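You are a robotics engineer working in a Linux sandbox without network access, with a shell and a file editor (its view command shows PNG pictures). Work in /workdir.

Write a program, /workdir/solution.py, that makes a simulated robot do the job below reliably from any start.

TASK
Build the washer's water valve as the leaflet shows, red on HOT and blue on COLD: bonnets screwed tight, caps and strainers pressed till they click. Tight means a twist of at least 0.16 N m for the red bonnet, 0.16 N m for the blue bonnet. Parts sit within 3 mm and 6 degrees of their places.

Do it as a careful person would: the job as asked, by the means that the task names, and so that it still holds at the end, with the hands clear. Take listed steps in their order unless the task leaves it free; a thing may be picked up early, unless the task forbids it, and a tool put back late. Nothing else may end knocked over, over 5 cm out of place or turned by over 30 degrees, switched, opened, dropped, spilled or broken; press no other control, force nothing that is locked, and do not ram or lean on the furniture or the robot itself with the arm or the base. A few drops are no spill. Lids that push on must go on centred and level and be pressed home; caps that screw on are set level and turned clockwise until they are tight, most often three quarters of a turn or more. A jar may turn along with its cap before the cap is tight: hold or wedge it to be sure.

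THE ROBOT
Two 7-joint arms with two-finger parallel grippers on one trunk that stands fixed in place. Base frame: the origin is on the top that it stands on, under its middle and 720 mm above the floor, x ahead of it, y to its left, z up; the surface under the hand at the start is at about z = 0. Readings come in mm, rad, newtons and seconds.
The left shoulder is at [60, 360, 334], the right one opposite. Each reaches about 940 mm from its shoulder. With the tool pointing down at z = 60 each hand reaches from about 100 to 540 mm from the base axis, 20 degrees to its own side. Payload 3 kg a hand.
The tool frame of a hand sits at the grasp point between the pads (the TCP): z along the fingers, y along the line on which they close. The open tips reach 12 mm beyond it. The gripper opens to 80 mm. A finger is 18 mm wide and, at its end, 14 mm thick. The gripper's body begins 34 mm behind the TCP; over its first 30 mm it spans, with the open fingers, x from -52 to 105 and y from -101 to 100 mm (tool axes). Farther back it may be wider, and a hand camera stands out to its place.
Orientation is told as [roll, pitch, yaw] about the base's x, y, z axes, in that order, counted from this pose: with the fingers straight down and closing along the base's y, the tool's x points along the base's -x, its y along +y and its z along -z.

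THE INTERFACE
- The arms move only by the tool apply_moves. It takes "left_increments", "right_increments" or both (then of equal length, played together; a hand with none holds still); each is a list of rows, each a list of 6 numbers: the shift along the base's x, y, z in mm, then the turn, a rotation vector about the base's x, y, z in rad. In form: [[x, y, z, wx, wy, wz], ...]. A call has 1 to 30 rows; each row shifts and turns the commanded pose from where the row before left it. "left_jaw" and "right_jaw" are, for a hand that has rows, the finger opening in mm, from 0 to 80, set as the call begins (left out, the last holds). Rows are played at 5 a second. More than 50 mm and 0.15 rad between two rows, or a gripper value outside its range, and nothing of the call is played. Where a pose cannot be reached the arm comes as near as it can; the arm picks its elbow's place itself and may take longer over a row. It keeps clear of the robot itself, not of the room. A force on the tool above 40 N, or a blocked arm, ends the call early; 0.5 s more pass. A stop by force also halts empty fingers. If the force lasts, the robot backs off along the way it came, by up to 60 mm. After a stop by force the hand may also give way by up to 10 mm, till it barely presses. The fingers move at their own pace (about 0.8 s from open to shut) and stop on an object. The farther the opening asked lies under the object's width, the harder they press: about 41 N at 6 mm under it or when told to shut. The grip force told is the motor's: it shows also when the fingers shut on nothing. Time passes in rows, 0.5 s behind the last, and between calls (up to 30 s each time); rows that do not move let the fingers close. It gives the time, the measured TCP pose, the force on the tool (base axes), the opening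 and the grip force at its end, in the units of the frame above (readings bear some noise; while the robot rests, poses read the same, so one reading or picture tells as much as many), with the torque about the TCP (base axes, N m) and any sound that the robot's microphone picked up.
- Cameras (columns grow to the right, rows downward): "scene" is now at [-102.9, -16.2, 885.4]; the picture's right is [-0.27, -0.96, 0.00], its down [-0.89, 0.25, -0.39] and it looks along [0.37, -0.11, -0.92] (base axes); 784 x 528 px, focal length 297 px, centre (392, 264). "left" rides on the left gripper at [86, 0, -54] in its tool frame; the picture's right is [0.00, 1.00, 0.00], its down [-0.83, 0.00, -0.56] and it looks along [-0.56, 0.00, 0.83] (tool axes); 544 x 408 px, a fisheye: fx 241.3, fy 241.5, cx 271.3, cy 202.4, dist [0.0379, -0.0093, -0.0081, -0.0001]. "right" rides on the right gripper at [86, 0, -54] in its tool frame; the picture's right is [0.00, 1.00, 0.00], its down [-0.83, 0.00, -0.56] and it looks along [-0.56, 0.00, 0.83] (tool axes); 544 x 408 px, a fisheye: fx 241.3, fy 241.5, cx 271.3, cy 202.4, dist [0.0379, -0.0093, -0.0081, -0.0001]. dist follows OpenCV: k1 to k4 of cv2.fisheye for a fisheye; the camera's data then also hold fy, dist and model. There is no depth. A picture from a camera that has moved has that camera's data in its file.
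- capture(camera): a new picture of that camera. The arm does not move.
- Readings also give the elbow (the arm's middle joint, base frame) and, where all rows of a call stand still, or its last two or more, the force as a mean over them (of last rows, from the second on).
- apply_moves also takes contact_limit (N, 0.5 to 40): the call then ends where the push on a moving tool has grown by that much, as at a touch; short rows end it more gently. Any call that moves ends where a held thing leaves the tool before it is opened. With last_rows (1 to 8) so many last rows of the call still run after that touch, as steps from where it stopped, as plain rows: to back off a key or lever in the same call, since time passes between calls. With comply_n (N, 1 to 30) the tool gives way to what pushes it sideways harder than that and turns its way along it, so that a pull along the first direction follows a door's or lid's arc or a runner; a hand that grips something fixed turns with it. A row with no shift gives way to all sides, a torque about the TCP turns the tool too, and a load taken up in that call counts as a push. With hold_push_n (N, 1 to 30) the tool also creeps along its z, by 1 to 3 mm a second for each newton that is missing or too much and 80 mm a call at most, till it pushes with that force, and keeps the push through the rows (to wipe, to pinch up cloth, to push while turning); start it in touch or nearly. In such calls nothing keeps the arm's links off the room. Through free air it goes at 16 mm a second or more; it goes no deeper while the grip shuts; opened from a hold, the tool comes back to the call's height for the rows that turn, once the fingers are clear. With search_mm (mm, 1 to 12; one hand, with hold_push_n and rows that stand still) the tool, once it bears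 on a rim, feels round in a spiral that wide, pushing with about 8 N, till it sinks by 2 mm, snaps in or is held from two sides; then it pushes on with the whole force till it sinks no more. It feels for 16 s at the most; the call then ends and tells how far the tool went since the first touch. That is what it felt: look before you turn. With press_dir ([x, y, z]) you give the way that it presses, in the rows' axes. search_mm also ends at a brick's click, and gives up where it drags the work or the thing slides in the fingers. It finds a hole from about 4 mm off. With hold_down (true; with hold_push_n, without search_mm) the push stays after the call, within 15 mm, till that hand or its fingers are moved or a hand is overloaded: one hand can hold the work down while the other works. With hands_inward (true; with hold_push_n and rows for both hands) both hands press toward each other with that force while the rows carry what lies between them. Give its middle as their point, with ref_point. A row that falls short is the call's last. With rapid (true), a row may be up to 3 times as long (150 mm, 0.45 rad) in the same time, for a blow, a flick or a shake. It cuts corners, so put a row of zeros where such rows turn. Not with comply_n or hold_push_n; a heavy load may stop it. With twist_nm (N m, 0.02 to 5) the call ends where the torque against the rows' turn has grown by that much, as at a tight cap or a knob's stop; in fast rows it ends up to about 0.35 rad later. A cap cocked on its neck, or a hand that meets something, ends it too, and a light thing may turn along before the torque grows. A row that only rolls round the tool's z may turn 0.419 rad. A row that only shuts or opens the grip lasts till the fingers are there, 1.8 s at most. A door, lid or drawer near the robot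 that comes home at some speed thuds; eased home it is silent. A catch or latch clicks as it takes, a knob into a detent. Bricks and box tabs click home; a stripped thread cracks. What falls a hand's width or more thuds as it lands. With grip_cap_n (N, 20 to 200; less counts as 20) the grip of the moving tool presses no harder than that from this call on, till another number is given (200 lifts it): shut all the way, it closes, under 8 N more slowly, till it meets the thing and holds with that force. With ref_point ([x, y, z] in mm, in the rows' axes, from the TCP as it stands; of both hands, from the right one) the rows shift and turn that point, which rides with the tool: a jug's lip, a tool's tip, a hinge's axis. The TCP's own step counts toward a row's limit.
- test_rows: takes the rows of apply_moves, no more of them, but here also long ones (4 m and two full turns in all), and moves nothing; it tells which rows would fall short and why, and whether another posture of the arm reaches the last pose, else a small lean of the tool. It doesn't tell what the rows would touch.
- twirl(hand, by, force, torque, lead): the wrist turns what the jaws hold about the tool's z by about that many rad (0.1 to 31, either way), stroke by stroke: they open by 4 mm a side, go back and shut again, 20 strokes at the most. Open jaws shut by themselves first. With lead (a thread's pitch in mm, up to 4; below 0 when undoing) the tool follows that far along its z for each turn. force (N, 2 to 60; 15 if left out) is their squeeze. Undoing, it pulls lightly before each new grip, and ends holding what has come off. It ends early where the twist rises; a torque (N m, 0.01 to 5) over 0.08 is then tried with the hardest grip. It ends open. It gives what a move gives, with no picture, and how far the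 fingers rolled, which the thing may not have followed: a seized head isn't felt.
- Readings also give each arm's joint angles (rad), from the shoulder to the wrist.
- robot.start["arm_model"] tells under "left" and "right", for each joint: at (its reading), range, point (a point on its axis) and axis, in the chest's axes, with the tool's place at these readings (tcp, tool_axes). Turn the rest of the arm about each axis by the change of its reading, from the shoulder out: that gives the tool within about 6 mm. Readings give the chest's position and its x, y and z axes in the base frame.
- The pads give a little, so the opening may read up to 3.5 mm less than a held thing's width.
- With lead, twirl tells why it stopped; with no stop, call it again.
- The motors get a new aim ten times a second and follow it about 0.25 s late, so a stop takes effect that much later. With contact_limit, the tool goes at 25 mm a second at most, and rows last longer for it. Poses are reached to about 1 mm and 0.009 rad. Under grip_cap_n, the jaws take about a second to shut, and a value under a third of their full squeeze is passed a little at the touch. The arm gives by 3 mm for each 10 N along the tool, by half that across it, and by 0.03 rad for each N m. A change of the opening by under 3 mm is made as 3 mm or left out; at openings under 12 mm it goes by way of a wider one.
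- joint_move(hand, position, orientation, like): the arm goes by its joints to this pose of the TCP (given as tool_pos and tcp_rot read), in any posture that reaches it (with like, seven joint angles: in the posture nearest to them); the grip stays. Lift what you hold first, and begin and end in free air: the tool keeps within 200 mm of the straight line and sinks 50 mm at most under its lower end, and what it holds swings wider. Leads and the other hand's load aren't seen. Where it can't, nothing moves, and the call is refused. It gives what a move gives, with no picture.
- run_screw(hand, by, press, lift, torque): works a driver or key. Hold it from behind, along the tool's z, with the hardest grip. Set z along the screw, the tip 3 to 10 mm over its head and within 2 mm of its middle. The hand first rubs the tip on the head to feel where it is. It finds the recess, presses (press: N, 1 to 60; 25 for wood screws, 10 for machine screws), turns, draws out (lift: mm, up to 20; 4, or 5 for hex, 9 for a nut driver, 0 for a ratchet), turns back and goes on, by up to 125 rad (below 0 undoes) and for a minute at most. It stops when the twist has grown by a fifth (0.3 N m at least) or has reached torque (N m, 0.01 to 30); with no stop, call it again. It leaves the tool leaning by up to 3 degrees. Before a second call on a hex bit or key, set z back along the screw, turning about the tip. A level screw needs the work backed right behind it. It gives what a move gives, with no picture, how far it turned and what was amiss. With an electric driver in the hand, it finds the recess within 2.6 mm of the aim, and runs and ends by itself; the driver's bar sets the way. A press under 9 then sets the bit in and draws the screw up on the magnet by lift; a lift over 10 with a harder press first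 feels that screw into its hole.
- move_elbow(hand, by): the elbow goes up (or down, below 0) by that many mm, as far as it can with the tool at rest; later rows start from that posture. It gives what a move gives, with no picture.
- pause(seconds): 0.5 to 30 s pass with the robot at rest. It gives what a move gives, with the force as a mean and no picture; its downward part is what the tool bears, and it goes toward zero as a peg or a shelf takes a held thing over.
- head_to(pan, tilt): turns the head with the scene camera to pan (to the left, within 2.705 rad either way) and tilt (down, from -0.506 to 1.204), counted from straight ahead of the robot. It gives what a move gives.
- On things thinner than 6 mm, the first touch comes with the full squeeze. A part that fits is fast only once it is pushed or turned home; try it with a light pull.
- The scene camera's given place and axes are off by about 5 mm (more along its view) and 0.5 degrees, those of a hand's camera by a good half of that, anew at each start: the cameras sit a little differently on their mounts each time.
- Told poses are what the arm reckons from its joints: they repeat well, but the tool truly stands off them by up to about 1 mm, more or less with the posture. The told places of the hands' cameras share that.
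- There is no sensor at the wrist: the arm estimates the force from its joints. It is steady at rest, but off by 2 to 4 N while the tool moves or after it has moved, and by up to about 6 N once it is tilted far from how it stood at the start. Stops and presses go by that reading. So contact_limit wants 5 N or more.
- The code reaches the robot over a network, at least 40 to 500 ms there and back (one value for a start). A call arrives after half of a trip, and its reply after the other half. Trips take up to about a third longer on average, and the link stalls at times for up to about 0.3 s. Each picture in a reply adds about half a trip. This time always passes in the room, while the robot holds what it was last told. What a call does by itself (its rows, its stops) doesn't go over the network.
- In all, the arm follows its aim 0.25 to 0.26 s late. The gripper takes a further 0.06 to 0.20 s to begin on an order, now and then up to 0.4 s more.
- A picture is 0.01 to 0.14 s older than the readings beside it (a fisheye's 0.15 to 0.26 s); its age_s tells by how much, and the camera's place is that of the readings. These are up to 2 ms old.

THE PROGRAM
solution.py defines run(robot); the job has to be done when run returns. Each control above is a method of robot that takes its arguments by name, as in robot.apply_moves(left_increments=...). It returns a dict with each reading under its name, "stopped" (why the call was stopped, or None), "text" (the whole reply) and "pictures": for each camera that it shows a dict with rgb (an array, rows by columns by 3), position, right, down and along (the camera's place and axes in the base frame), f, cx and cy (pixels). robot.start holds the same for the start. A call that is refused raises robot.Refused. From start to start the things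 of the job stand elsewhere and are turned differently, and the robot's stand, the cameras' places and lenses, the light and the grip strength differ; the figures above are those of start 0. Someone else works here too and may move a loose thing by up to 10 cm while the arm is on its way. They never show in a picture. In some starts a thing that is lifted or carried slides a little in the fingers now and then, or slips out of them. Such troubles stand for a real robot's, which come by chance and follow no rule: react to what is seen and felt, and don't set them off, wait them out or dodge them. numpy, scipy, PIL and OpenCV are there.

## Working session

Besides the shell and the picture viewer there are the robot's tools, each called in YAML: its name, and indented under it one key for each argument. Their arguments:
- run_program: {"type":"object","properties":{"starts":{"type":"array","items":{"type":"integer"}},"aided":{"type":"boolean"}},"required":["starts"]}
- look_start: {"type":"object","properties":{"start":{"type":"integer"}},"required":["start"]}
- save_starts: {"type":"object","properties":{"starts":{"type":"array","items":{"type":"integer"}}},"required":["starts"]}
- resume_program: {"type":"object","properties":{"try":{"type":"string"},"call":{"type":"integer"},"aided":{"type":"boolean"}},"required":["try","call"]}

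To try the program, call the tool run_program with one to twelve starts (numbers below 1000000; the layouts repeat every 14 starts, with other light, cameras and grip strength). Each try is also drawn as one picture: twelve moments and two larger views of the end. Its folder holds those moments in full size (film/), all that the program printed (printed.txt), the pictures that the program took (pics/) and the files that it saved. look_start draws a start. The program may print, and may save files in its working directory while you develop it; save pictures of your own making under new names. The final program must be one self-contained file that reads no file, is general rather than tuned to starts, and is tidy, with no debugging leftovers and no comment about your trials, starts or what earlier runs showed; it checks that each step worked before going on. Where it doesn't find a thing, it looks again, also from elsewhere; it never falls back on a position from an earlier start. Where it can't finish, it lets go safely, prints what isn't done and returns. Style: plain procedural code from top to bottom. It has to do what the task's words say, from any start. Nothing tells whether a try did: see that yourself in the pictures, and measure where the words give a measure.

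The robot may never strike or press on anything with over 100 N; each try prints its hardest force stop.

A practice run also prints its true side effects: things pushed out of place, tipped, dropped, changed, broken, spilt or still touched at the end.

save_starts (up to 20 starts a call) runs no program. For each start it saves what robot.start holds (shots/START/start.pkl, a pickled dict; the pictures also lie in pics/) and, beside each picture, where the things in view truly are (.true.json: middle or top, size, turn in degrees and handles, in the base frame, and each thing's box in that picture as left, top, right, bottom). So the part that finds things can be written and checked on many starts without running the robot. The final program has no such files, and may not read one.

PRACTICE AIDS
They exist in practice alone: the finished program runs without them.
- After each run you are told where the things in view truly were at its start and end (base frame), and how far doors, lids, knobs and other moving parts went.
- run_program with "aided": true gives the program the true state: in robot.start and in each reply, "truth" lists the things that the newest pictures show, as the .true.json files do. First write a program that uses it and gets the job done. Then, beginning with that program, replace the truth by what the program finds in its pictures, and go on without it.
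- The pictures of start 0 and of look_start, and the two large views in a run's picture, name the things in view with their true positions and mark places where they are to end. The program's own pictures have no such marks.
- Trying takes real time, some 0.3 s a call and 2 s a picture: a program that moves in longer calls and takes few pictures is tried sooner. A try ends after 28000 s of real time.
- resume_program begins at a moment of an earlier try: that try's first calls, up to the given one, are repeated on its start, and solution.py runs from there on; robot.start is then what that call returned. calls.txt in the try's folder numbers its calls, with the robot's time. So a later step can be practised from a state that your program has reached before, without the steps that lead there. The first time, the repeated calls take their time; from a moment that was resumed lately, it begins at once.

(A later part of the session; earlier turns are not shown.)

```bash
cd /workdir; ls; ls src dev; wc -l src/*; cat src/10_head.py src/20_shapes.py src/30_kin.py
```

```text
a.png
b.png
c.png
dev
log.txt
m0.png
m1.png
pics
runs
shots
solution.py
src
start0
dev:
colours.pkl
common.py
data.py
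dropstat.py
e1.py
e2.py
e3.py
e4.py
e5.py
e6.py
e7.py
ed.py
fitvalve.py
guard.py
inject.py
kin.py
kin0.py
lint.py
mont.py
parts.py
replay.py
show.py
src_012
src_013
src_016
t10.py
t11.py
t12.py
t13.py
t14.py
t15.py
t16.py
t17.py
t18.py
t19.py
t2.py
t20.py
t21.py
t22.py
t23.py
t24.py
t25.py
t26.py
t27.py
t28.py
t29.py
t30.py
t31.py
t32.py
t33.py
t34.py
t35.py
t36.py
t37.py
t38.py
t39.py
t4.py
t40.py
t5.py
t6.py
t7.py
t8.py
t9.py
trace.py
undist.py

src:
10_head.py
20_shapes.py
30_kin.py
40_plan.py
45_move.py
50_camera.py
55_edges.py
60_find.py
65_world.py
70_choose.py
80_handle.py
85_fit.py
90_run.py
   62 src/10_head.py
  130 src/20_shapes.py
  148 src/30_kin.py
  166 src/40_plan.py
  124 src/45_move.py
  135 src/50_camera.py
  144 src/55_edges.py
  248 src/60_find.py
  191 src/65_world.py
  203 src/70_choose.py
  157 src/80_handle.py
  137 src/85_fit.py
   33 src/90_run.py
 1878 total
"""Builds the washer's water valve in the leaflet's order:
diaphragms, bonnets, plungers, coils, caps, strainers.

Lengths are in mm, angles in rad. A pose is a 4 x 4 matrix in the base frame.
"""
import cv2
import numpy as np
from scipy.spatial.distance import cdist
from scipy.spatial.transform import Rotation

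UP = np.array([0.0, 0.0, 1.0])
HANDS = ("left", "right")
S = {}  # all that is known about the robot and the room during a run


class Trouble(Exception):
    """A step did not work."""


# ---------------------------------------------------------------- poses

def pose(position=(0, 0, 0), turn=(0, 0, 0)):
    """The pose with this position and rotation vector."""
    T = np.eye(4)
    T[:3, :3] = cv2.Rodrigues(np.array(turn, float))[0]
    T[:3, 3] = position
    return T


def apply(T, points):
    return np.asarray(points, float) @ T[:3, :3].T + T[:3, 3]


def shifted(T, by):
    return pose(by) @ T


def nudged(T, values):
    """The pose shifted and turned about its own origin, along the base's axes."""
    out = pose(turn=values[3:]) @ T
    out[:3, 3] = T[:3, 3] + values[:3]
    return out


def unit(v):
    return v / np.maximum(np.linalg.norm(v, axis=-1, keepdims=True), 1e-9)


def turn_between(A, B):
    return Rotation.from_matrix(B[:3, :3] @ A[:3, :3].T).as_rotvec()


def heading(T):
    """The pose's turn about the vertical, told by its level y axis."""
    return np.arctan2(-T[0, 1], T[1, 1])


def tool_pose(position, yaw, lean=0.0):
    """The fingers point down; a positive lean raises the camera's side."""
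    return pose(position, yaw * UP) @ pose(turn=(0, np.pi + lean, 0))


# ---------------------------------------------------------------- shapes

def drum(radius, z0, z1, colour, x=0.0, y=0.0):
    return pose((x, y, (z0 + z1) / 2)), np.array([radius, radius, (z1 - z0) / 2]), True, colour


def block(x0, x1, y0, y1, z0, z1, colour):
    low, high = np.array([x0, y0, z0], float), np.array([x1, y1, z1], float)
    return pose((low + high) / 2), (high - low) / 2, False, colour


def placed(T, shape):
    return [(T @ piece[0],) + piece[1:] for piece in shape]


def grown(shape, by):
    return [(T, half + by, is_round, colour) for T, half, is_round, colour in shape]


# Each part stands on the origin of its own frame; its first piece is its heart. The coil's terminals point along y.
SHAPES = {
    "diaphragm": [drum(12.5, 1.3, 4.7, "black"), drum(9, 0, 1.3, "black"), drum(8.2, 4.7, 6.2, "black"),
                  drum(8.2, 6.2, 7.4, "cream"), drum(3.7, 7.4, 18, "cream")],
    "plunger": [drum(4.8, 1.2, 51, "steel"), drum(4, 0, 52, "steel")],
    "coil": [drum(18, 7, 26.6, "yellow"), drum(18, 0, 7, "black"), drum(18, 26.6, 34, "black"),
             block(-7.5, 7.5, 15, 24, 11, 23, "black"), block(-3.8, -3.2, 24, 31, 14, 20, "yellow"),
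             block(3.2, 3.8, 24, 31, 14, 20, "yellow")],
    "strainer": [drum(9.4, 5, 13, "gauze"), drum(8.4, 0, 6, "gauze"), drum(12.5, 13, 15, "white"),
                 drum(4.6, 15, 28, "white")],
    "holder": [block(-55, 55, -20, 20, 0, 22, "wood")],
    "leaflet": [(pose((0, -20.5, 132.5), (1.053, 0, 0)), np.array([210, 152.5, 1]), False, "paper"),
                (pose((0, 75.5, 132.5), (1.724, 0, 0)), np.array([210, 134, 1]), False, "paper"),
                block(-210, 210, -96, 96, 0, 1, "paper")],
}
HOLDER_HOLES = [(-28, 0, 6), (28, 0, 6)]
RESTS = {  # the tilts at which a thing can rest on the table
    "diaphragm": (0, 2.2), "bonnet": (0, 1.87), "plunger": (0, np.pi / 2), "coil": (0, np.pi / 2),
    "cap": (0, np.pi / 2, np.pi), "strainer": (0, 1.27), "holder": (0,), "valve": (0,), "leaflet": (0,)}

# The valve's frame lies on the table midway between the seats, with y toward the outlet.
SEAT_X = {"red": -40.0, "blue": 40.0}
INLET_Y = -56.0
SHAPES["valve"] = [block(-85, 85, -85, 35, 0, 3, "plate"),
                   block(-22, 22, -11, 11, 12, 35, "cream"), block(-7, 7, 0, 57, 17, 31, "cream")]
for _colour, _x in SEAT_X.items():
    SHAPES[_colour + " bonnet"] = [drum(21.2, 1, 16, _colour), drum(20, 0, 17, _colour),
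                                   drum(7.5, 17, 59.9, "steel or gauze or " + _colour), drum(5.2, 59.9, 60, "black")]
    SHAPES[_colour + " cap"] = [drum(12.7, 0, 23.5, _colour), drum(11.2, 23.5, 26, _colour)]
    SHAPES["valve"] += [
        drum(20, 3, 43.9, "cream", _x), drum(3.75, 43.9, 44, "black", _x),
        block(_x - 10, _x + 10, INLET_Y, 0, 8, 28, "cream"),
        drum(13.7, 3, 40.9, "cream", _x, INLET_Y), drum(10.2, 40.9, 41, "bore", _x, INLET_Y),
        drum(14.3, 24, 28, _colour, _x, INLET_Y),
        block(_x - 18, _x + 18, -83.5, -72.5, 3, 3.1, _colour)]

# The corners of the leaflet, which stands like a tent and whose face leans back along its y.
LEAFLET = np.array([(x, y, z) for x in (-210, 210) for y, z in ((-96, 0), (55, 265), (96, 0))], float)


def family(kind):
    return kind.split()[-1]


def shape_of(thing):
    return placed(thing["pose"], SHAPES[thing["kind"]])


def shapes_of(things):
    return [piece for thing in things for piece in shape_of(thing)]


def tilt_of(T):
    return np.arccos(np.clip(T[2, 2], -1, 1))


def is_upright(thing):
    return tilt_of(thing["pose"]) < 0.4


def is_lying(thing):
    return 0.4 <= tilt_of(thing["pose"]) < 2.8


def has_heading(thing):
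    return is_lying(thing) or thing["kind"] in ("coil", "holder", "valve", "leaflet")


def reach_along(shape, direction):
    """How far a shape reaches in a direction."""
    ends = []
    for T, half, is_round, _ in shape:
        x, y, z = np.abs(direction @ T[:3, :3]) * half
        ends.append(T[:3, 3] @ direction + z + (np.hypot(x, y) if is_round else x + y))
    return max(ends)


def middle_height(kind):
    return reach_along(SHAPES[kind], UP) / 2


def middle_of(thing):
    return apply(thing["pose"], middle_height(thing["kind"]) * UP)


def heart_of(thing):
    return apply(thing["pose"], SHAPES[thing["kind"]][0][0][:3, 3])


def end_for_end(thing):
    return thing["pose"] @ pose(2 * middle_height(thing["kind"]) * UP, (0, np.pi, 0))


def attitudes(kind):
    """The ways in which a thing can stand or lie; a lying coil rolls onto its terminals."""
    return [pose(turn=(0, tilt, 0)) @ pose(turn=-0.49 * UP * (kind == "coil" and tilt > 0))
            for tilt in RESTS[family(kind)][:2]]


def settled(kind, T):
    """The attitude that a part takes when it is let go in a pose."""
    fall = min((rest - tilt_of(T) for rest in RESTS[family(kind)]), key=abs)
    return pose(turn=fall * unit(np.cross(UP, T[:3, 2]))) @ T


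def rest_pose(kind, spot, yaw, attitude):
    """The pose of a thing that touches the table with its middle over the spot, in an attitude turned by yaw."""
    T = pose(spot, yaw * UP) @ shifted(attitude, -attitude[:3, 3]) @ pose(-middle_height(kind) * UP)
    return shifted(T, reach_along(placed(T, SHAPES[kind]), -UP) * UP)


# ---------------------------------------------------------------- the arms' kinematics

SIDE = {"left": 1, "right": -1}
LINKS = [(0, 334, 0), (0, 0, -1), (0, 316, 1), (82.5, 0, 1), (-82.5, 384, -1), (0, 0, 1), (88, 0, 1)]
TOOL_LENGTH = 207.0
JOINT_ZERO = np.array([0, 0, 0, 0, 0, np.pi, 0])
JOINT_LOW = np.array([-2.862, -1.728, -2.862, 0.105, -2.862, -0.576, -3.648])
JOINT_HIGH = np.array([2.862, 1.728, 2.862, 3.037, 2.862, 3.124, 2.077])


def other(hand):
    return "left" if hand == "right" else "right"


def joint_signs(hand):
    s = -SIDE[hand]
    return np.array([s, 1, s, -1, s, -1, s])


def link_poses(hand, joints):
    """For each row of joint angles: the poses of the base, the seven links and the tool."""
    angles = np.atleast_2d(joints) * joint_signs(hand) + JOINT_ZERO
    out = np.empty((len(angles), 9, 4, 4))
    out[:, 0] = pose((60, 360 * SIDE[hand], 0))
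    for k, (a, d, twist) in enumerate(LINKS):
        spin = np.tile(np.eye(4), (len(angles), 1, 1))
        spin[:, 0, 0] = spin[:, 1, 1] = np.cos(angles[:, k])
        spin[:, 1, 0] = np.sin(angles[:, k])
        spin[:, 0, 1] = -spin[:, 1, 0]
        spin[:, 2, 3] = d
        out[:, k + 1] = out[:, k] @ pose((a, 0, 0), (twist * np.pi / 2, 0, 0)) @ spin
    out[:, 8] = out[:, 7] @ pose((0, 0, TOOL_LENGTH), np.pi * UP)
    return out


def postures(hand, T, step=0.06):
    """The joint angles that put the tool at T, over the whole range of the last joint."""
    signs = joint_signs(hand)
    t7 = np.arange(JOINT_LOW[6], JOINT_HIGH[6], step) * signs[6]
    x6 = np.sin(t7)[:, None] * T[:3, 1] - np.cos(t7)[:, None] * T[:3, 0]
    y6 = -T[:3, 2]
    z6 = np.cross(x6, y6)
    wrist = T[:3, 3] + TOOL_LENGTH * y6 - 88 * x6 - (60, 360 * SIDE[hand], 334)
    upper, lower = np.hypot(316, 82.5), np.hypot(384, 82.5)
    found = []
    with np.errstate(invalid="ignore", divide="ignore"):
        bend = np.arccos((upper ** 2 + lower ** 2 - (wrist ** 2).sum(1)) / (2 * upper * lower))
        t4 = np.arctan2(316, 82.5) + np.arctan2(384, 82.5) + bend - 2 * np.pi
        c4, s4 = np.cos(t4)[:, None], np.sin(t4)[:, None]
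        along, across = 384 + 316 * c4 - 82.5 * s4, 316 * s4 + 82.5 * c4 - 82.5
        wx, wy = (wrist * x6).sum(1), wrist @ y6
        rise = np.arcsin(along[:, 0] / np.hypot(wx, wy))
        for t6 in (rise - np.arctan2(wy, wx), np.pi - rise - np.arctan2(wy, wx)):
            c6, s6 = np.cos(t6)[:, None], np.sin(t6)[:, None]
            x5, z5 = c6 * x6 - s6 * y6, s6 * x6 + c6 * y6
            x4 = (wrist - along * z5) / across
            t5 = np.arctan2((x4 * z6).sum(1), (x4 * x5).sum(1))
            x3, y3, z3 = c4 * x4 - s4 * z5, np.cross(z5, x4), s4 * x4 + c4 * z5
            for flip in (1, -1):
                t1, t2 = np.arctan2(flip * z3[:, 1], flip * z3[:, 0]), flip * np.arccos(z3[:, 2])
                z2 = np.stack([-np.sin(t1), np.cos(t1), 0 * t1], 1)
                t3 = np.arctan2((z2 * x3).sum(1), (z2 * y3).sum(1))
                q = (np.stack([t1, t2, t3, t4, t5, t6, t7], 1) - JOINT_ZERO) * signs
                q = (q - JOINT_LOW) % (2 * np.pi) + JOINT_LOW
                found.append(q[(q < JOINT_HIGH).all(1)])
    return np.concatenate(found)


def joint_room(joints):
    """How far each posture is from the nearest end of a joint."""
    return np.minimum(joints - JOINT_LOW, JOINT_HIGH - joints).min(-1)


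def follow(hand, joints, goal, steps):
    """The postures that straight rows to the pose goal lead through, from each given posture."""
    q = np.atleast_2d(joints)
    way = []
    for k in list(range(steps, 0, -1)) + [1]:
        F = link_poses(hand, q)
        tool, axes = F[:, 8], F[:, 1:8, :3, 2] * joint_signs(hand)[:, None]
        levers = np.cross(axes, tool[:, None, :3, 3] - F[:, 1:8, :3, 3]) / 1000
        J = np.concatenate([levers, axes], 2)
        turn = Rotation.from_matrix(goal[:3, :3] @ tool[:, :3, :3].transpose(0, 2, 1)).as_rotvec()
        error = np.concatenate([(goal[:3, 3] - tool[:, :3, 3]) / 1000, turn], 1) / k
        gram = J.transpose(0, 2, 1) @ J + 1e-5 * np.eye(6)
        q = q + (J @ np.linalg.solve(gram, error[..., None]))[..., 0]
        way.append(q)
    return np.stack(way, 1)


# ---------------------------------------------------------------- the robot's bulk, as balls

ARM_BALLS = np.array([  # link, centre in the link's frame, radius
    (0, 0, 0, 30, 80), (0, 0, 0, 100, 68), (0, -85, 30, 25, 70), (0, -85, -30, 25, 70),
    (1, 0, 0, -170, 60), (1, 0, -15, -115, 60), (1, 0, -45, -60, 58), (1, 0, -30, 0, 62), (1, 0, -75, 0, 58),
    (2, 0, 0, 30, 62), (2, 0, 0, 75, 58), (2, 0, -60, 45, 58), (2, 0, -120, 15, 60), (2, 0, -170, 0, 60),
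    (3, 0, 0, -105, 60), (3, 25, 10, -60, 60), (3, 55, 35, -30, 55), (3, 82, 60, 0, 55), (3, 82, 20, 0, 58),
    (4, 0, 0, 20, 58), (4, 0, 0, 60, 55), (4, -30, 30, 35, 55), (4, -60, 60, 10, 60), (4, -82, 100, 0, 60),
    (5, 0, 0, -225, 60), (5, 0, 30, -185, 58), (5, 0, 65, -140, 40), (5, 0, 80, -95, 38),
    (5, 0, 85, -55, 42), (5, 0, 80, 0, 52), (5, 0, 45, 0, 52),
    (6, 0, 0, 10, 53), (6, 45, 0, 10, 52), (6, 88, 38, 0, 48), (6, 88, -10, 0, 52),
    (7, 0, 0, 72, 50), (7, 0, 58, 82, 30), (7, 0, -58, 82, 30), (7, 0, 88, 90, 15), (7, 0, -88, 90, 15)], float)
HAND_BALLS = np.array(  # in the tool's frame: the palm, the box behind it, the camera and its stalk
    [(x, y, -44, 11) for x in (-11, 11) for y in np.linspace(-91, 91, 15)]
    + [(0, y, z, r) for z, r in ((-62, 25), (-84, 27)) for y in np.linspace(-78, 78, 8)]
    + [(x, y, z, 10) for x in (-30, -45) for y in (-11, 11) for z in (-52, -72)]
    + [(95, -5, -65, 20), (95, 5, -65, 20), (72, 0, -75, 10), (56, 0, -82, 10), (38, 0, -89, 12)], float)
POST_BALLS = np.array(
    [(0, 0, 20, 52), (0, 0, 60, 42)] + [(x, y, 92, 22) for x in (-70, -40, -10, 20, 48) for y in (-14, 14)]
    + [(13 - 0.22 * z, 0, z, 22) for z in range(120, 760, 22)] + [(-120, 0, 900, 120)], float)

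BASE_BALLS = np.array(  # the room round an arm's base that the robot keeps both hands out of
    [(60, 0, 25, 98), (60, 0, 70, 98), (60, 0, 112, 96), (-20, 0, 30, 98)]
    + [(60, 0, z, 70) for z in (170, 220, 270, 330)], float)


def base_balls(hand):
    return BASE_BALLS + (0, 360 * SIDE[hand], 0, 0)


def hand_balls(jaw):
    finger = [(x, jaw / 2 + y, z, r) for x, y, z, r in
              ((-3, 7, 5, 7), (3, 7, 5, 7), (-3, 8, -4, 8), (3, 8, -4, 8), (0, 13, -15, 12), (0, 15, -26, 13))]
    return np.concatenate([HAND_BALLS, finger, np.array(finger) * (1, -1, 1, 1)])


def carried(poses, balls):
    """The balls, given in a frame, for each of that frame's poses."""
    centres = balls[:, :3] @ poses[:, :3, :3].transpose(0, 2, 1) + poses[:, None, :3, 3]
    return np.concatenate([centres, np.broadcast_to(balls[:, 3:], centres.shape[:2] + (1,))], 2)


def arm_balls(hand, frames):
    """The left arm is the mirror image of the right one."""
    balls = []
    for k in range(8):
        link = ARM_BALLS[ARM_BALLS[:, 0] == k, 1:]
        link[:, 2 if k in (2, 4, 6) else 1] *= -SIDE[hand]
        balls.append(carried(frames[:, k], link))
    return np.concatenate(balls, 1)


def robot_balls(hand, joints, jaw):
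    """For each posture: the balls of an arm and its hand."""
    frames = link_poses(hand, joints)
    return np.concatenate([arm_balls(hand, frames), carried(frames[:, 8], hand_balls(jaw))], 1)
```

```bash
cd /workdir; cat src/40_plan.py src/45_move.py src/50_camera.py
```

```text
# ---------------------------------------------------------------- clearance

BEVELS = unit(np.array([(i, j, k) for i in (-1, 0, 1) for j in (-1, 0, 1) for k in (0, 1) if i or j or k]
                       + [(0, -265, 151), (0, 265, 41), (305, -265, 151), (-305, -265, 151)], float))
LOW_THINGS = 62.0  # no loose part stands higher


def ball_gap(balls, others):
    """For each row of balls: the gap to the nearest of the other balls."""
    gaps = (cdist(balls[..., :3].reshape(-1, 3), others[:, :3]) - others[:, 3]).min(1)
    return (gaps.reshape(balls.shape[:2]) - balls[..., 3]).min(1)


def room_gap(balls):
    """For each row of balls: the gap to the wall, to the shelf on it and to the leaflet."""
    p = balls[..., :3]
    wall = S["wall"][3] - p @ S["wall"][:3]
    shelf = np.maximum(wall - 270, 0.87 * (600 + 0.55 * wall - p[..., 2]))
    local = apply(np.linalg.inv(S["leaflet"]["pose"]), p)
    leaflet = (local @ BEVELS.T - (LEAFLET @ BEVELS.T).max(0)).max(-1)
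    return (np.minimum(np.minimum(wall, shelf), leaflet) - balls[..., 3]).min(1)


def shape_gap(balls, shape):
    """For each row of balls: the gap to a shape that stands on the table."""
    gaps = np.full(balls.shape[:2], 40.0)
    low = balls[..., 2] - balls[..., 3] < 160
    p, gap = balls[low][:, :3], gaps[low] + balls[low][:, 3]
    for T, half, is_round, _ in shape:
        near = np.abs(p - T[:3, 3]).max(1) < half.max() * 1.5 + 100
        if near.any():
            d = np.abs((p[near] - T[:3, 3]) @ T[:3, :3])
            if is_round:
                d = np.stack([np.hypot(d[:, 0], d[:, 1]), 0 * d[:, 0], d[:, 2]], 1)
            gap[near] = np.minimum(gap[near], np.linalg.norm(np.maximum(d - half, 0), axis=1))
    gaps[low] = gap - balls[low][:, 3]
    return gaps.min(1)


def surroundings(hand, without=()):
    """What an arm has to keep clear of, on the table and of the robot, once the other arm rests."""
    things = [t for t in S["fixed"] + S["loose"] if not any(t is w for w in without)]
    idle = S["rest"][other(hand)] if S["working"] == other(hand) else S["joints"][other(hand)]
    other_arm = robot_balls(other(hand), idle, 80)[0, 4:]
    other_arm[2:, 3] += 20  # the robot wants a wide berth between its arms
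    return {"shape": shapes_of(things), "foot": base_balls(hand),
            "robot": np.concatenate([POST_BALLS, base_balls(other(hand)), other_arm])}


def hand_spare(around, balls):
    """For each row of a hand's balls: the room that it has to spare."""
    return np.min([shape_gap(balls, around["shape"]) - 2, (balls[..., 2] - balls[..., 3]).min(1) - 1,
                   room_gap(balls) - 14, ball_gap(balls, around["robot"]) - 10,
                   ball_gap(balls, around["foot"]) - 10], 0)


def arm_spare(hand, around, frames):
    """For each posture: the room that the moving links have to spare."""
    balls = arm_balls(hand, frames)
    shoulder, wrist, balls = balls[:, None, 4:14], balls[:, -9:, None], balls[:, 9:]
    folded = np.linalg.norm((wrist - shoulder)[..., :3], axis=3) - (wrist + shoulder)[..., 3]
    return np.min([shape_gap(balls, around["shape"]) - 10, (balls[..., 2] - balls[..., 3]).min(1) - 25,
                   room_gap(balls) - 25, ball_gap(balls, around["robot"]) - 12,
                   ball_gap(balls[:, -9:], around["foot"]) - 10, folded.min((1, 2)) - 34], 0)


def load_balls(hand):
    """Balls round what the hand holds, in the tool's frame."""
    pieces = shape_of(S["held"]) if S["held"] and S["working"] == hand else []
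    return np.array([np.r_[T[:3, 3] + end * T[:3, 2] * max(half[2] - half[0], 0), half[0]]
                     for T, half, _, _ in pieces for end in (-1, 1)]).reshape(-1, 4)


def travel_spare(hand, around, joints):
    """The same for postures on the way, where hand and load stay high and point down."""
    frames = link_poses(hand, joints)
    balls = carried(frames[:, 8], np.concatenate([hand_balls(S["jaw"][hand]), load_balls(hand)]))
    return np.min([arm_spare(hand, around, frames), hand_spare(around, balls) - 12,
                   (balls[..., 2] - balls[..., 3]).min(1) - LOW_THINGS - 8,
                   -100 * (frames[:, 8, 2, 2] + 0.35), 300 * (joint_room(joints) - 0.08)], 0)


# ---------------------------------------------------------------- ways through the joints' space

JOINT_WEIGHT = np.array([1.0, 1.0, 0.8, 0.8, 0.5, 0.5, 0.25])
RANDOM = np.random.default_rng(1)


def joint_distance(a, b):
    return np.linalg.norm((a - b) * JOINT_WEIGHT, axis=-1)


def find_way(hand, goal):
    """Postures to pass on the way to the goal, or None: two trees grow till they meet, then corners are cut."""
    around, start = surroundings(hand), S["joints"][hand]
    ends = np.array([start, goal])
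    lack = np.minimum(travel_spare(hand, around, ends), 0) - 1.5

    def free_part(a, b):
        line = np.linspace(a, b, int(joint_distance(a, b) / 0.035) + 2)
        allowed = (lack + 25 * joint_distance(line[:, None], ends)).min(1)
        blocked = np.flatnonzero(travel_spare(hand, around, line) < np.minimum(allowed, 0))
        return 1.0 if len(blocked) == 0 else max(blocked[0] - 2, 0) / len(line)

    def grow(tree, target):
        branch = min(tree, key=lambda b: joint_distance(b[-1], target))
        part = free_part(branch[-1], target)
        if part > 0:
            tree.append(branch + [branch[-1] + part * (target - branch[-1])])
        return part

    trees, came = [[[start]], [[goal]]], S["came"][hand][:-1]
    met = grow(trees[0], goal) == 1
    for k in range(1500):
        if met:
            break
        target = start + RANDOM.random() * (goal - start) + RANDOM.normal(size=7) * min(0.15 + 0.01 * k, 1.0)
        if came and k % 2 == 0:  # the way that led into a tight corner also leads out of it
            target = came.pop()
        if grow(trees[k % 2], target) > 0:
            met = grow(trees[1 - k % 2], trees[k % 2][-1][-1]) == 1
    if not met:
        return None
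    way = trees[0][-1] + trees[1][-1][-2::-1]
    for _ in range(30 if len(way) > 2 else 0):
        i, j = np.sort(RANDOM.integers(len(way) - 1, size=2))
        a, b = (way[k] + RANDOM.random() * (way[k + 1] - way[k]) for k in (i, j))
        if i < j and free_part(a, b) == 1:
            way = way[:i + 1] + [a, b] + way[j + 1:]
    short = [0]
    while short[-1] < len(way) - 1:
        i = short[-1]
        short.append(next(j for j in range(len(way) - 1, i, -1) if j == i + 1 or free_part(way[i], way[j]) == 1))
    return [way[k] for k in short[1:]]


def best_posture(hand, around, tools, near):
    """(cost, posture) at the first tool pose from which straight rows pass all the others, or None."""
    q = postures(hand, tools[0])
    q = q[joint_room(q) > 0.13]
    if len(q) == 0:
        return None
    spare = arm_spare(hand, around, link_poses(hand, q))
    cost = (joint_distance(q, near) + 0.5 * np.abs(q[:, 2]) + 0.3 * np.abs(q[:, 4])
            + 4 * np.maximum(0.4 - joint_room(q), 0) + 0.05 * np.maximum(25 - spare, 0))
    order = [k for k in np.argsort(cost) if spare[k] > 0]
    order = np.array(order[:: len(order) // 14 + 1], int)
    now = q[order]
    for before, tool in zip(tools, tools[1:]):
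        if len(order) == 0:
            break
        steps = int(np.linalg.norm(tool[:3, 3] - before[:3, 3]) / 35 + np.linalg.norm(turn_between(before, tool)) / 0.15)
        way = follow(hand, now, tool, steps + 2)
        frames = link_poses(hand, way.reshape(-1, 7))
        spare = arm_spare(hand, around, frames).reshape(way.shape[:2]).min(1)
        miss = np.linalg.norm(link_poses(hand, way[:, -1])[:, 8, :3, 3] - tool[:3, 3], axis=1)
        room = joint_room(way).min(1)
        cost[order] += 4 * np.maximum(0.3 - room, 0) + 0.05 * np.maximum(15 - spare, 0)
        good = (room > 0.1) & (spare > 0) & (miss < 1) & (np.abs(np.diff(way, axis=1)).max((1, 2)) < 0.35)
        order, now = order[good], way[good, -1]
    if len(order) == 0:
        return None
    best = order[np.argmin(cost[order])]
    return cost[best], q[best]


# ---------------------------------------------------------------- moving

DOWN = pose(turn=(0, np.pi, 0))


def note(reply):
    """Keeps the readings of a reply."""
    for hand in HANDS:
        T = pose(reply[hand + "_tool_pos"])
        T[:3, :3] = Rotation.from_euler("xyz", reply[hand + "_tcp_rot"]).as_matrix() @ DOWN[:3, :3]
        S["tool"][hand] = T
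        S["joints"][hand] = np.array(reply[hand + "_joint angles"])
        S["jaw"][hand] = reply[hand + "_grip_width"]
    S["clicked"] = S["clicked"] or any(sound in str(reply.get("heard")) for sound in ("snap", "click"))
    return reply


def play(hand, rows, jaw=None, **options):
    """Plays rows, and keeps the pose that they command, which the arm only comes near."""
    rows = np.asarray(rows, float)
    options[hand + "_increments"] = rows.tolist()
    if jaw is not None:
        options[hand + "_jaw"] = float(jaw)
    aim = nudged(aim_of(hand), rows.sum(0))
    reply = note(S["robot"].apply_moves(**options))
    S["aim"][hand] = S["tool"][hand] if reply["stopped"] or "hold_push_n" in options else aim
    return reply


def aim_of(hand):
    aim = S["aim"].get(hand, S["tool"][hand])
    near = miss(hand, aim) < 1.6 and np.linalg.norm(turn_between(aim, S["tool"][hand])) < 0.02
    return aim if near else S["tool"][hand]


def slide(hand, goal, step=25.0, **options):
    """Moves the tool straight to a pose."""
    now = aim_of(hand)
    shift, turn = goal[:3, 3] - now[:3, 3], turn_between(now, goal)
    count = min(int(max(np.linalg.norm(shift) / step, np.linalg.norm(turn) / 0.12)) + 1, 30)
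    return play(hand, np.tile(np.r_[shift, turn] / count, (count, 1)), **options)


def miss(hand, goal):
    return np.linalg.norm(S["tool"][hand][:3, 3] - goal[:3, 3])


def set_jaw(hand, width, **options):
    return play(hand, np.zeros((3, 6)), width, **options)


def joint_step(hand, joints):
    """Goes to a posture by the joints; tells whether the robot took the move."""
    T = link_poses(hand, joints)[0, 8]
    angles = Rotation.from_matrix(T[:3, :3] @ DOWN[:3, :3]).as_euler("xyz")
    try:
        note(S["robot"].joint_move(hand=hand, position=T[:3, 3].tolist(), orientation=angles.tolist(),
                                   like=joints.tolist()))
    except S["robot"].Refused:
        return False
    S["aim"][hand] = T
    return True


def is_tame(hand, a, b):
    """Whether joint_move takes the straight way between two postures."""
    p = link_poses(hand, np.linspace(a, b, 9))[:, 8, :3, 3]
    return (np.linalg.norm(p - np.linspace(p[0], p[-1], 9), axis=1).max() < 110
            and p[:, 2].min() > min(p[0, 2], p[-1, 2]) - 25 and joint_distance(a, b) < 1.5)


def travel(hand, goal):
    """Takes the arm to a posture through free air, and tells whether it got there.

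    A step that the robot refuses is cut short, and at last made by rows."""
    way, passed = find_way(hand, goal), [S["joints"][hand]]
    for _ in range(60):
        if not way:
            break
        here, T = S["joints"][hand], link_poses(hand, way[0])[0, 8]
        if not (is_tame(hand, here, way[0]) and joint_step(hand, way[0])):
            if joint_distance(here, way[0]) > 0.2:
                way.insert(0, (here + way[0]) / 2)
                continue
            slide(hand, T)
        passed.append(S["joints"][hand])
        S["came"][hand], S["ceiling"] = passed, S["tool"][hand][2, 3]
        check_hold(hand)
        if miss(hand, T) > 12 or len(way) == 1:
            return miss(hand, T) <= 12
        way = way[1:] if joint_distance(S["joints"][hand], way[0]) < 0.15 else find_way(hand, goal)
    return False


def rise(hand):
    """Lifts the hand straight back to the height that it came down from."""
    lack = S["ceiling"] - S["tool"][hand][2, 3]
    if lack > 3:
        slide(hand, shifted(aim_of(hand), lack * UP), step=15)
    check_hold(hand)


def check_hold(hand):
    if S["held"] and S["working"] == hand and S["jaw"][hand] < 3:
        kind, S["held"] = S["held"]["kind"], None
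        S["fell"][kind] = S["lost at"] = S["tool"][hand][:3, 3] * (1, 1, 0)
        raise Trouble(f"the {kind} slipped out of the fingers")


def resting_posture(hand):
    """A folded posture, swung away from the work as far as the room allows."""
    x, y = S["middle"][:2] - (60, 360 * SIDE[hand])
    best = []
    for lift, bend in ((-1.2, 2.8), (-0.9, 2.8), (-0.9, 2.6), (-0.6, 2.7), (-0.3, 2.6)):
        pans = -SIDE[hand] * np.arctan2(y, x) - np.arange(0, 2.4, 0.1)
        q = np.array([(pan, lift, 0, bend, 0, np.pi - bend - lift, -0.8) for pan in pans])
        balls = robot_balls(hand, q, 80)[:, 9:]
        away = np.linalg.norm(balls[..., :2] - S["middle"][:2], axis=2).min(1)
        spare = np.minimum(room_gap(balls) - 35, 100 * joint_room(q) - 20)
        passable = np.cumsum(room_gap(balls[:, 15:]) < 20) == 0
        best += list(zip(away + 10 * pans + 50 * np.minimum(spare, 0) + 1000 * passable, q))
    return max(best, key=lambda b: b[0])[1]


# ---------------------------------------------------------------- cameras

def camera_pose(picture):
    T = np.eye(4)
    axes = np.stack([picture["right"], picture["down"], picture["along"]], 1)
    T[:3, :3] = Rotation.from_matrix(axes).as_matrix()
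    T[:3, 3] = picture["position"]
    return T


def lens_factor(view, angle):
    return np.polyval(np.r_[view["dist"][::-1], 1], angle ** 2)


def project(view, points):
    x, y, z = np.moveaxis((np.asarray(points, float) - view["pose"][:3, 3]) @ view["pose"][:3, :3], -1, 0)
    if view["dist"] is None:
        scale = 1 / np.maximum(z, 1.0)
    else:
        r = np.hypot(x, y) + 1e-9
        angle = np.arctan2(r, z)
        scale = angle * lens_factor(view, np.minimum(angle, 1.3)) / r
    return np.stack([x * scale, y * scale], -1) * view["focal"] + view["centre"]


def rays(view, pixels):
    flat = (np.asarray(pixels, float) - view["centre"]) / view["focal"]
    ahead = np.ones_like(flat[..., :1])
    if view["dist"] is not None:
        r = angle = np.linalg.norm(flat, axis=-1, keepdims=True) + 1e-9
        for _ in range(6):
            angle = r / lens_factor(view, np.minimum(angle, 1.3))
        flat, ahead = flat / r * np.sin(angle), np.cos(angle)
    return unit(np.concatenate([flat, ahead], -1)) @ view["pose"][:3, :3].T


def on_level(view, pixels, z=0.0):
    """Where the pixels' rays meet the height z."""
    eye, d = view["pose"][:3, 3], rays(view, pixels)
    return eye + d * (z - eye[2]) / np.minimum(d[..., 2:], -1e-3)


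def sample(image, pixels, how=cv2.INTER_LINEAR):
    """The image's values at an array of pixels; zero outside it."""
    at = np.asarray(pixels, np.float32)
    grid = at if at.ndim == 3 else at.reshape(1, -1, 2)
    return cv2.remap(image, grid, None, how).reshape(at.shape[:-1] + image.shape[2:])


def make_view(camera, picture):
    """A picture with its corrected camera pose and its colours counted from the table's."""
    rgb = cv2.GaussianBlur(picture["rgb"].astype(np.float32), (0, 0), 0.7)
    fisheye = picture.get("model") == "fisheye"
    view = {"camera": camera, "rgb": rgb, "told": camera_pose(picture),
            "dist": np.array(picture["dist"]) if fisheye else None,
            "focal": np.array([picture["f"], picture.get("fy", picture["f"])]),
            "centre": np.array([picture["cx"], picture["cy"]])}
    view["pose"] = view["told"] @ S["mount"].get(camera, np.eye(4))
    view["pixels"] = np.dstack(np.meshgrid(np.arange(rgb.shape[1]), np.arange(rgb.shape[0]))).astype(float)
    view["rays"] = rays(view, view["pixels"][::2, ::2] + 0.5)
    view["blur"] = 3.0 if camera in S["mount"] else 9.0
    view["lit"] = np.linalg.norm(view["pixels"] - view["centre"], axis=2) < (262 if fisheye else 1e4)
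    r, g, b = np.moveaxis(np.log(rgb + 10), 2, 0)
    light, warmth, green = np.log(picture["rgb"] + np.float32(10)).mean(2), r - b, g - (r + b) / 2
    usable = view["lit"] & (light > 3.8) & (warmth > -0.62)
    table = usable & (warmth < np.percentile(warmth[usable], 3) + 0.08)
    warmth, green = warmth - np.median(warmth[table]), green - np.median(green[table])
    view["table"] = usable & (np.abs(warmth) < 0.1)
    weight = view["table"].astype(np.float32)
    around = ((cv2.blur(light * weight, (41, 41)) + 0.01 * np.median(light[table]))
              / (cv2.blur(weight, (41, 41)) + 0.01))
    view["colour"] = np.dstack([light - around, warmth, green]).astype(np.float32)
    view["hidden"] = robot_mask(view)
    return view


def cast(shape, eye, directions):
    """For each ray: the distance to the shape and the number of the piece that it meets, or -1."""
    depth = np.full(directions.shape[:-1], np.inf)
    piece = np.full(directions.shape[:-1], -1)
    for k, (T, half, is_round, _) in enumerate(shape):
        o, d = (eye - T[:3, 3]) @ T[:3, :3], directions @ T[:3, :3] + 1e-12
        middle, spread = -o / d, half / np.abs(d)
        near, far = middle - spread, middle + spread
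        if is_round:
            a, b = d[..., 0] ** 2 + d[..., 1] ** 2, d[..., :2] @ o[:2]
            square = b * b - a * (o[:2] @ o[:2] - half[0] ** 2)
            root = np.sqrt(np.maximum(square, 0))
            near = np.maximum(near[..., 2], (-b - root) / a)
            far = np.minimum(far[..., 2], (-b + root) / a)
        else:
            near, far = near.max(-1), far.min(-1)
        hit = (near < far) & (near > 0) & (near < depth)
        depth[hit], piece[hit] = near[hit], k
    return depth, piece


def draw_balls(view, mask, balls, spare):
    """Marks the pixels that the balls cover."""
    seen = balls[:, :3] - view["pose"][:3, 3]
    distance = np.linalg.norm(seen, axis=1)
    for towards, far, radius in zip(unit(seen), distance, balls[:, 3] + spare):
        if far > 1.3 * radius and towards @ view["pose"][:3, 2] > -0.1:
            u = unit(np.cross(towards, (0.3, 0.5, 0.8)))
            ring = np.cos(RING)[:, None] * u + np.sin(RING)[:, None] * np.cross(towards, u)
            points = view["pose"][:3, 3] + towards * np.sqrt(far ** 2 - radius ** 2) + ring * radius
            draw_hull(view, mask, points)


def draw_hull(view, mask, points):
    pixels = np.clip(project(view, points), -3000, 3000).round().astype(np.int32)
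    cv2.fillConvexPoly(mask, cv2.convexHull(pixels), 1)


RING = np.arange(12) * np.pi / 6


def robot_mask(view):
    mask = np.zeros(view["rgb"].shape[:2], np.uint8)
    draw_balls(view, mask, POST_BALLS[:-1], 8)
    for hand in HANDS:
        draw_balls(view, mask, np.array([(x, 360 * SIDE[hand] + y, 8, 26) for x in (-75, -40, -5, 30, 65) for y in (-76, 76)]), 0)
        balls = robot_balls(hand, S["joints"][hand], S["jaw"][hand])[0]
        if hand == view["camera"]:
            draw_balls(view, mask, balls[:13], 4)
            draw_balls(view, mask, balls[len(ARM_BALLS):len(ARM_BALLS) + len(HAND_BALLS)], 1)
            for side in (-1, 1):
                for y0, y1, z0, z1 in ((0, 15, -12, 13), (8, 27, -36, -6)):
                    corners = [(x, side * (S["jaw"][hand] / 2 + y), z) for x in (-10, 10) for y in (y0, y1) for z in (z0, z1)]
                    draw_hull(view, mask, apply(S["tool"][hand], corners))
        else:
            draw_balls(view, mask, balls, 8)
    return (mask > 0) | ~view["lit"]
```

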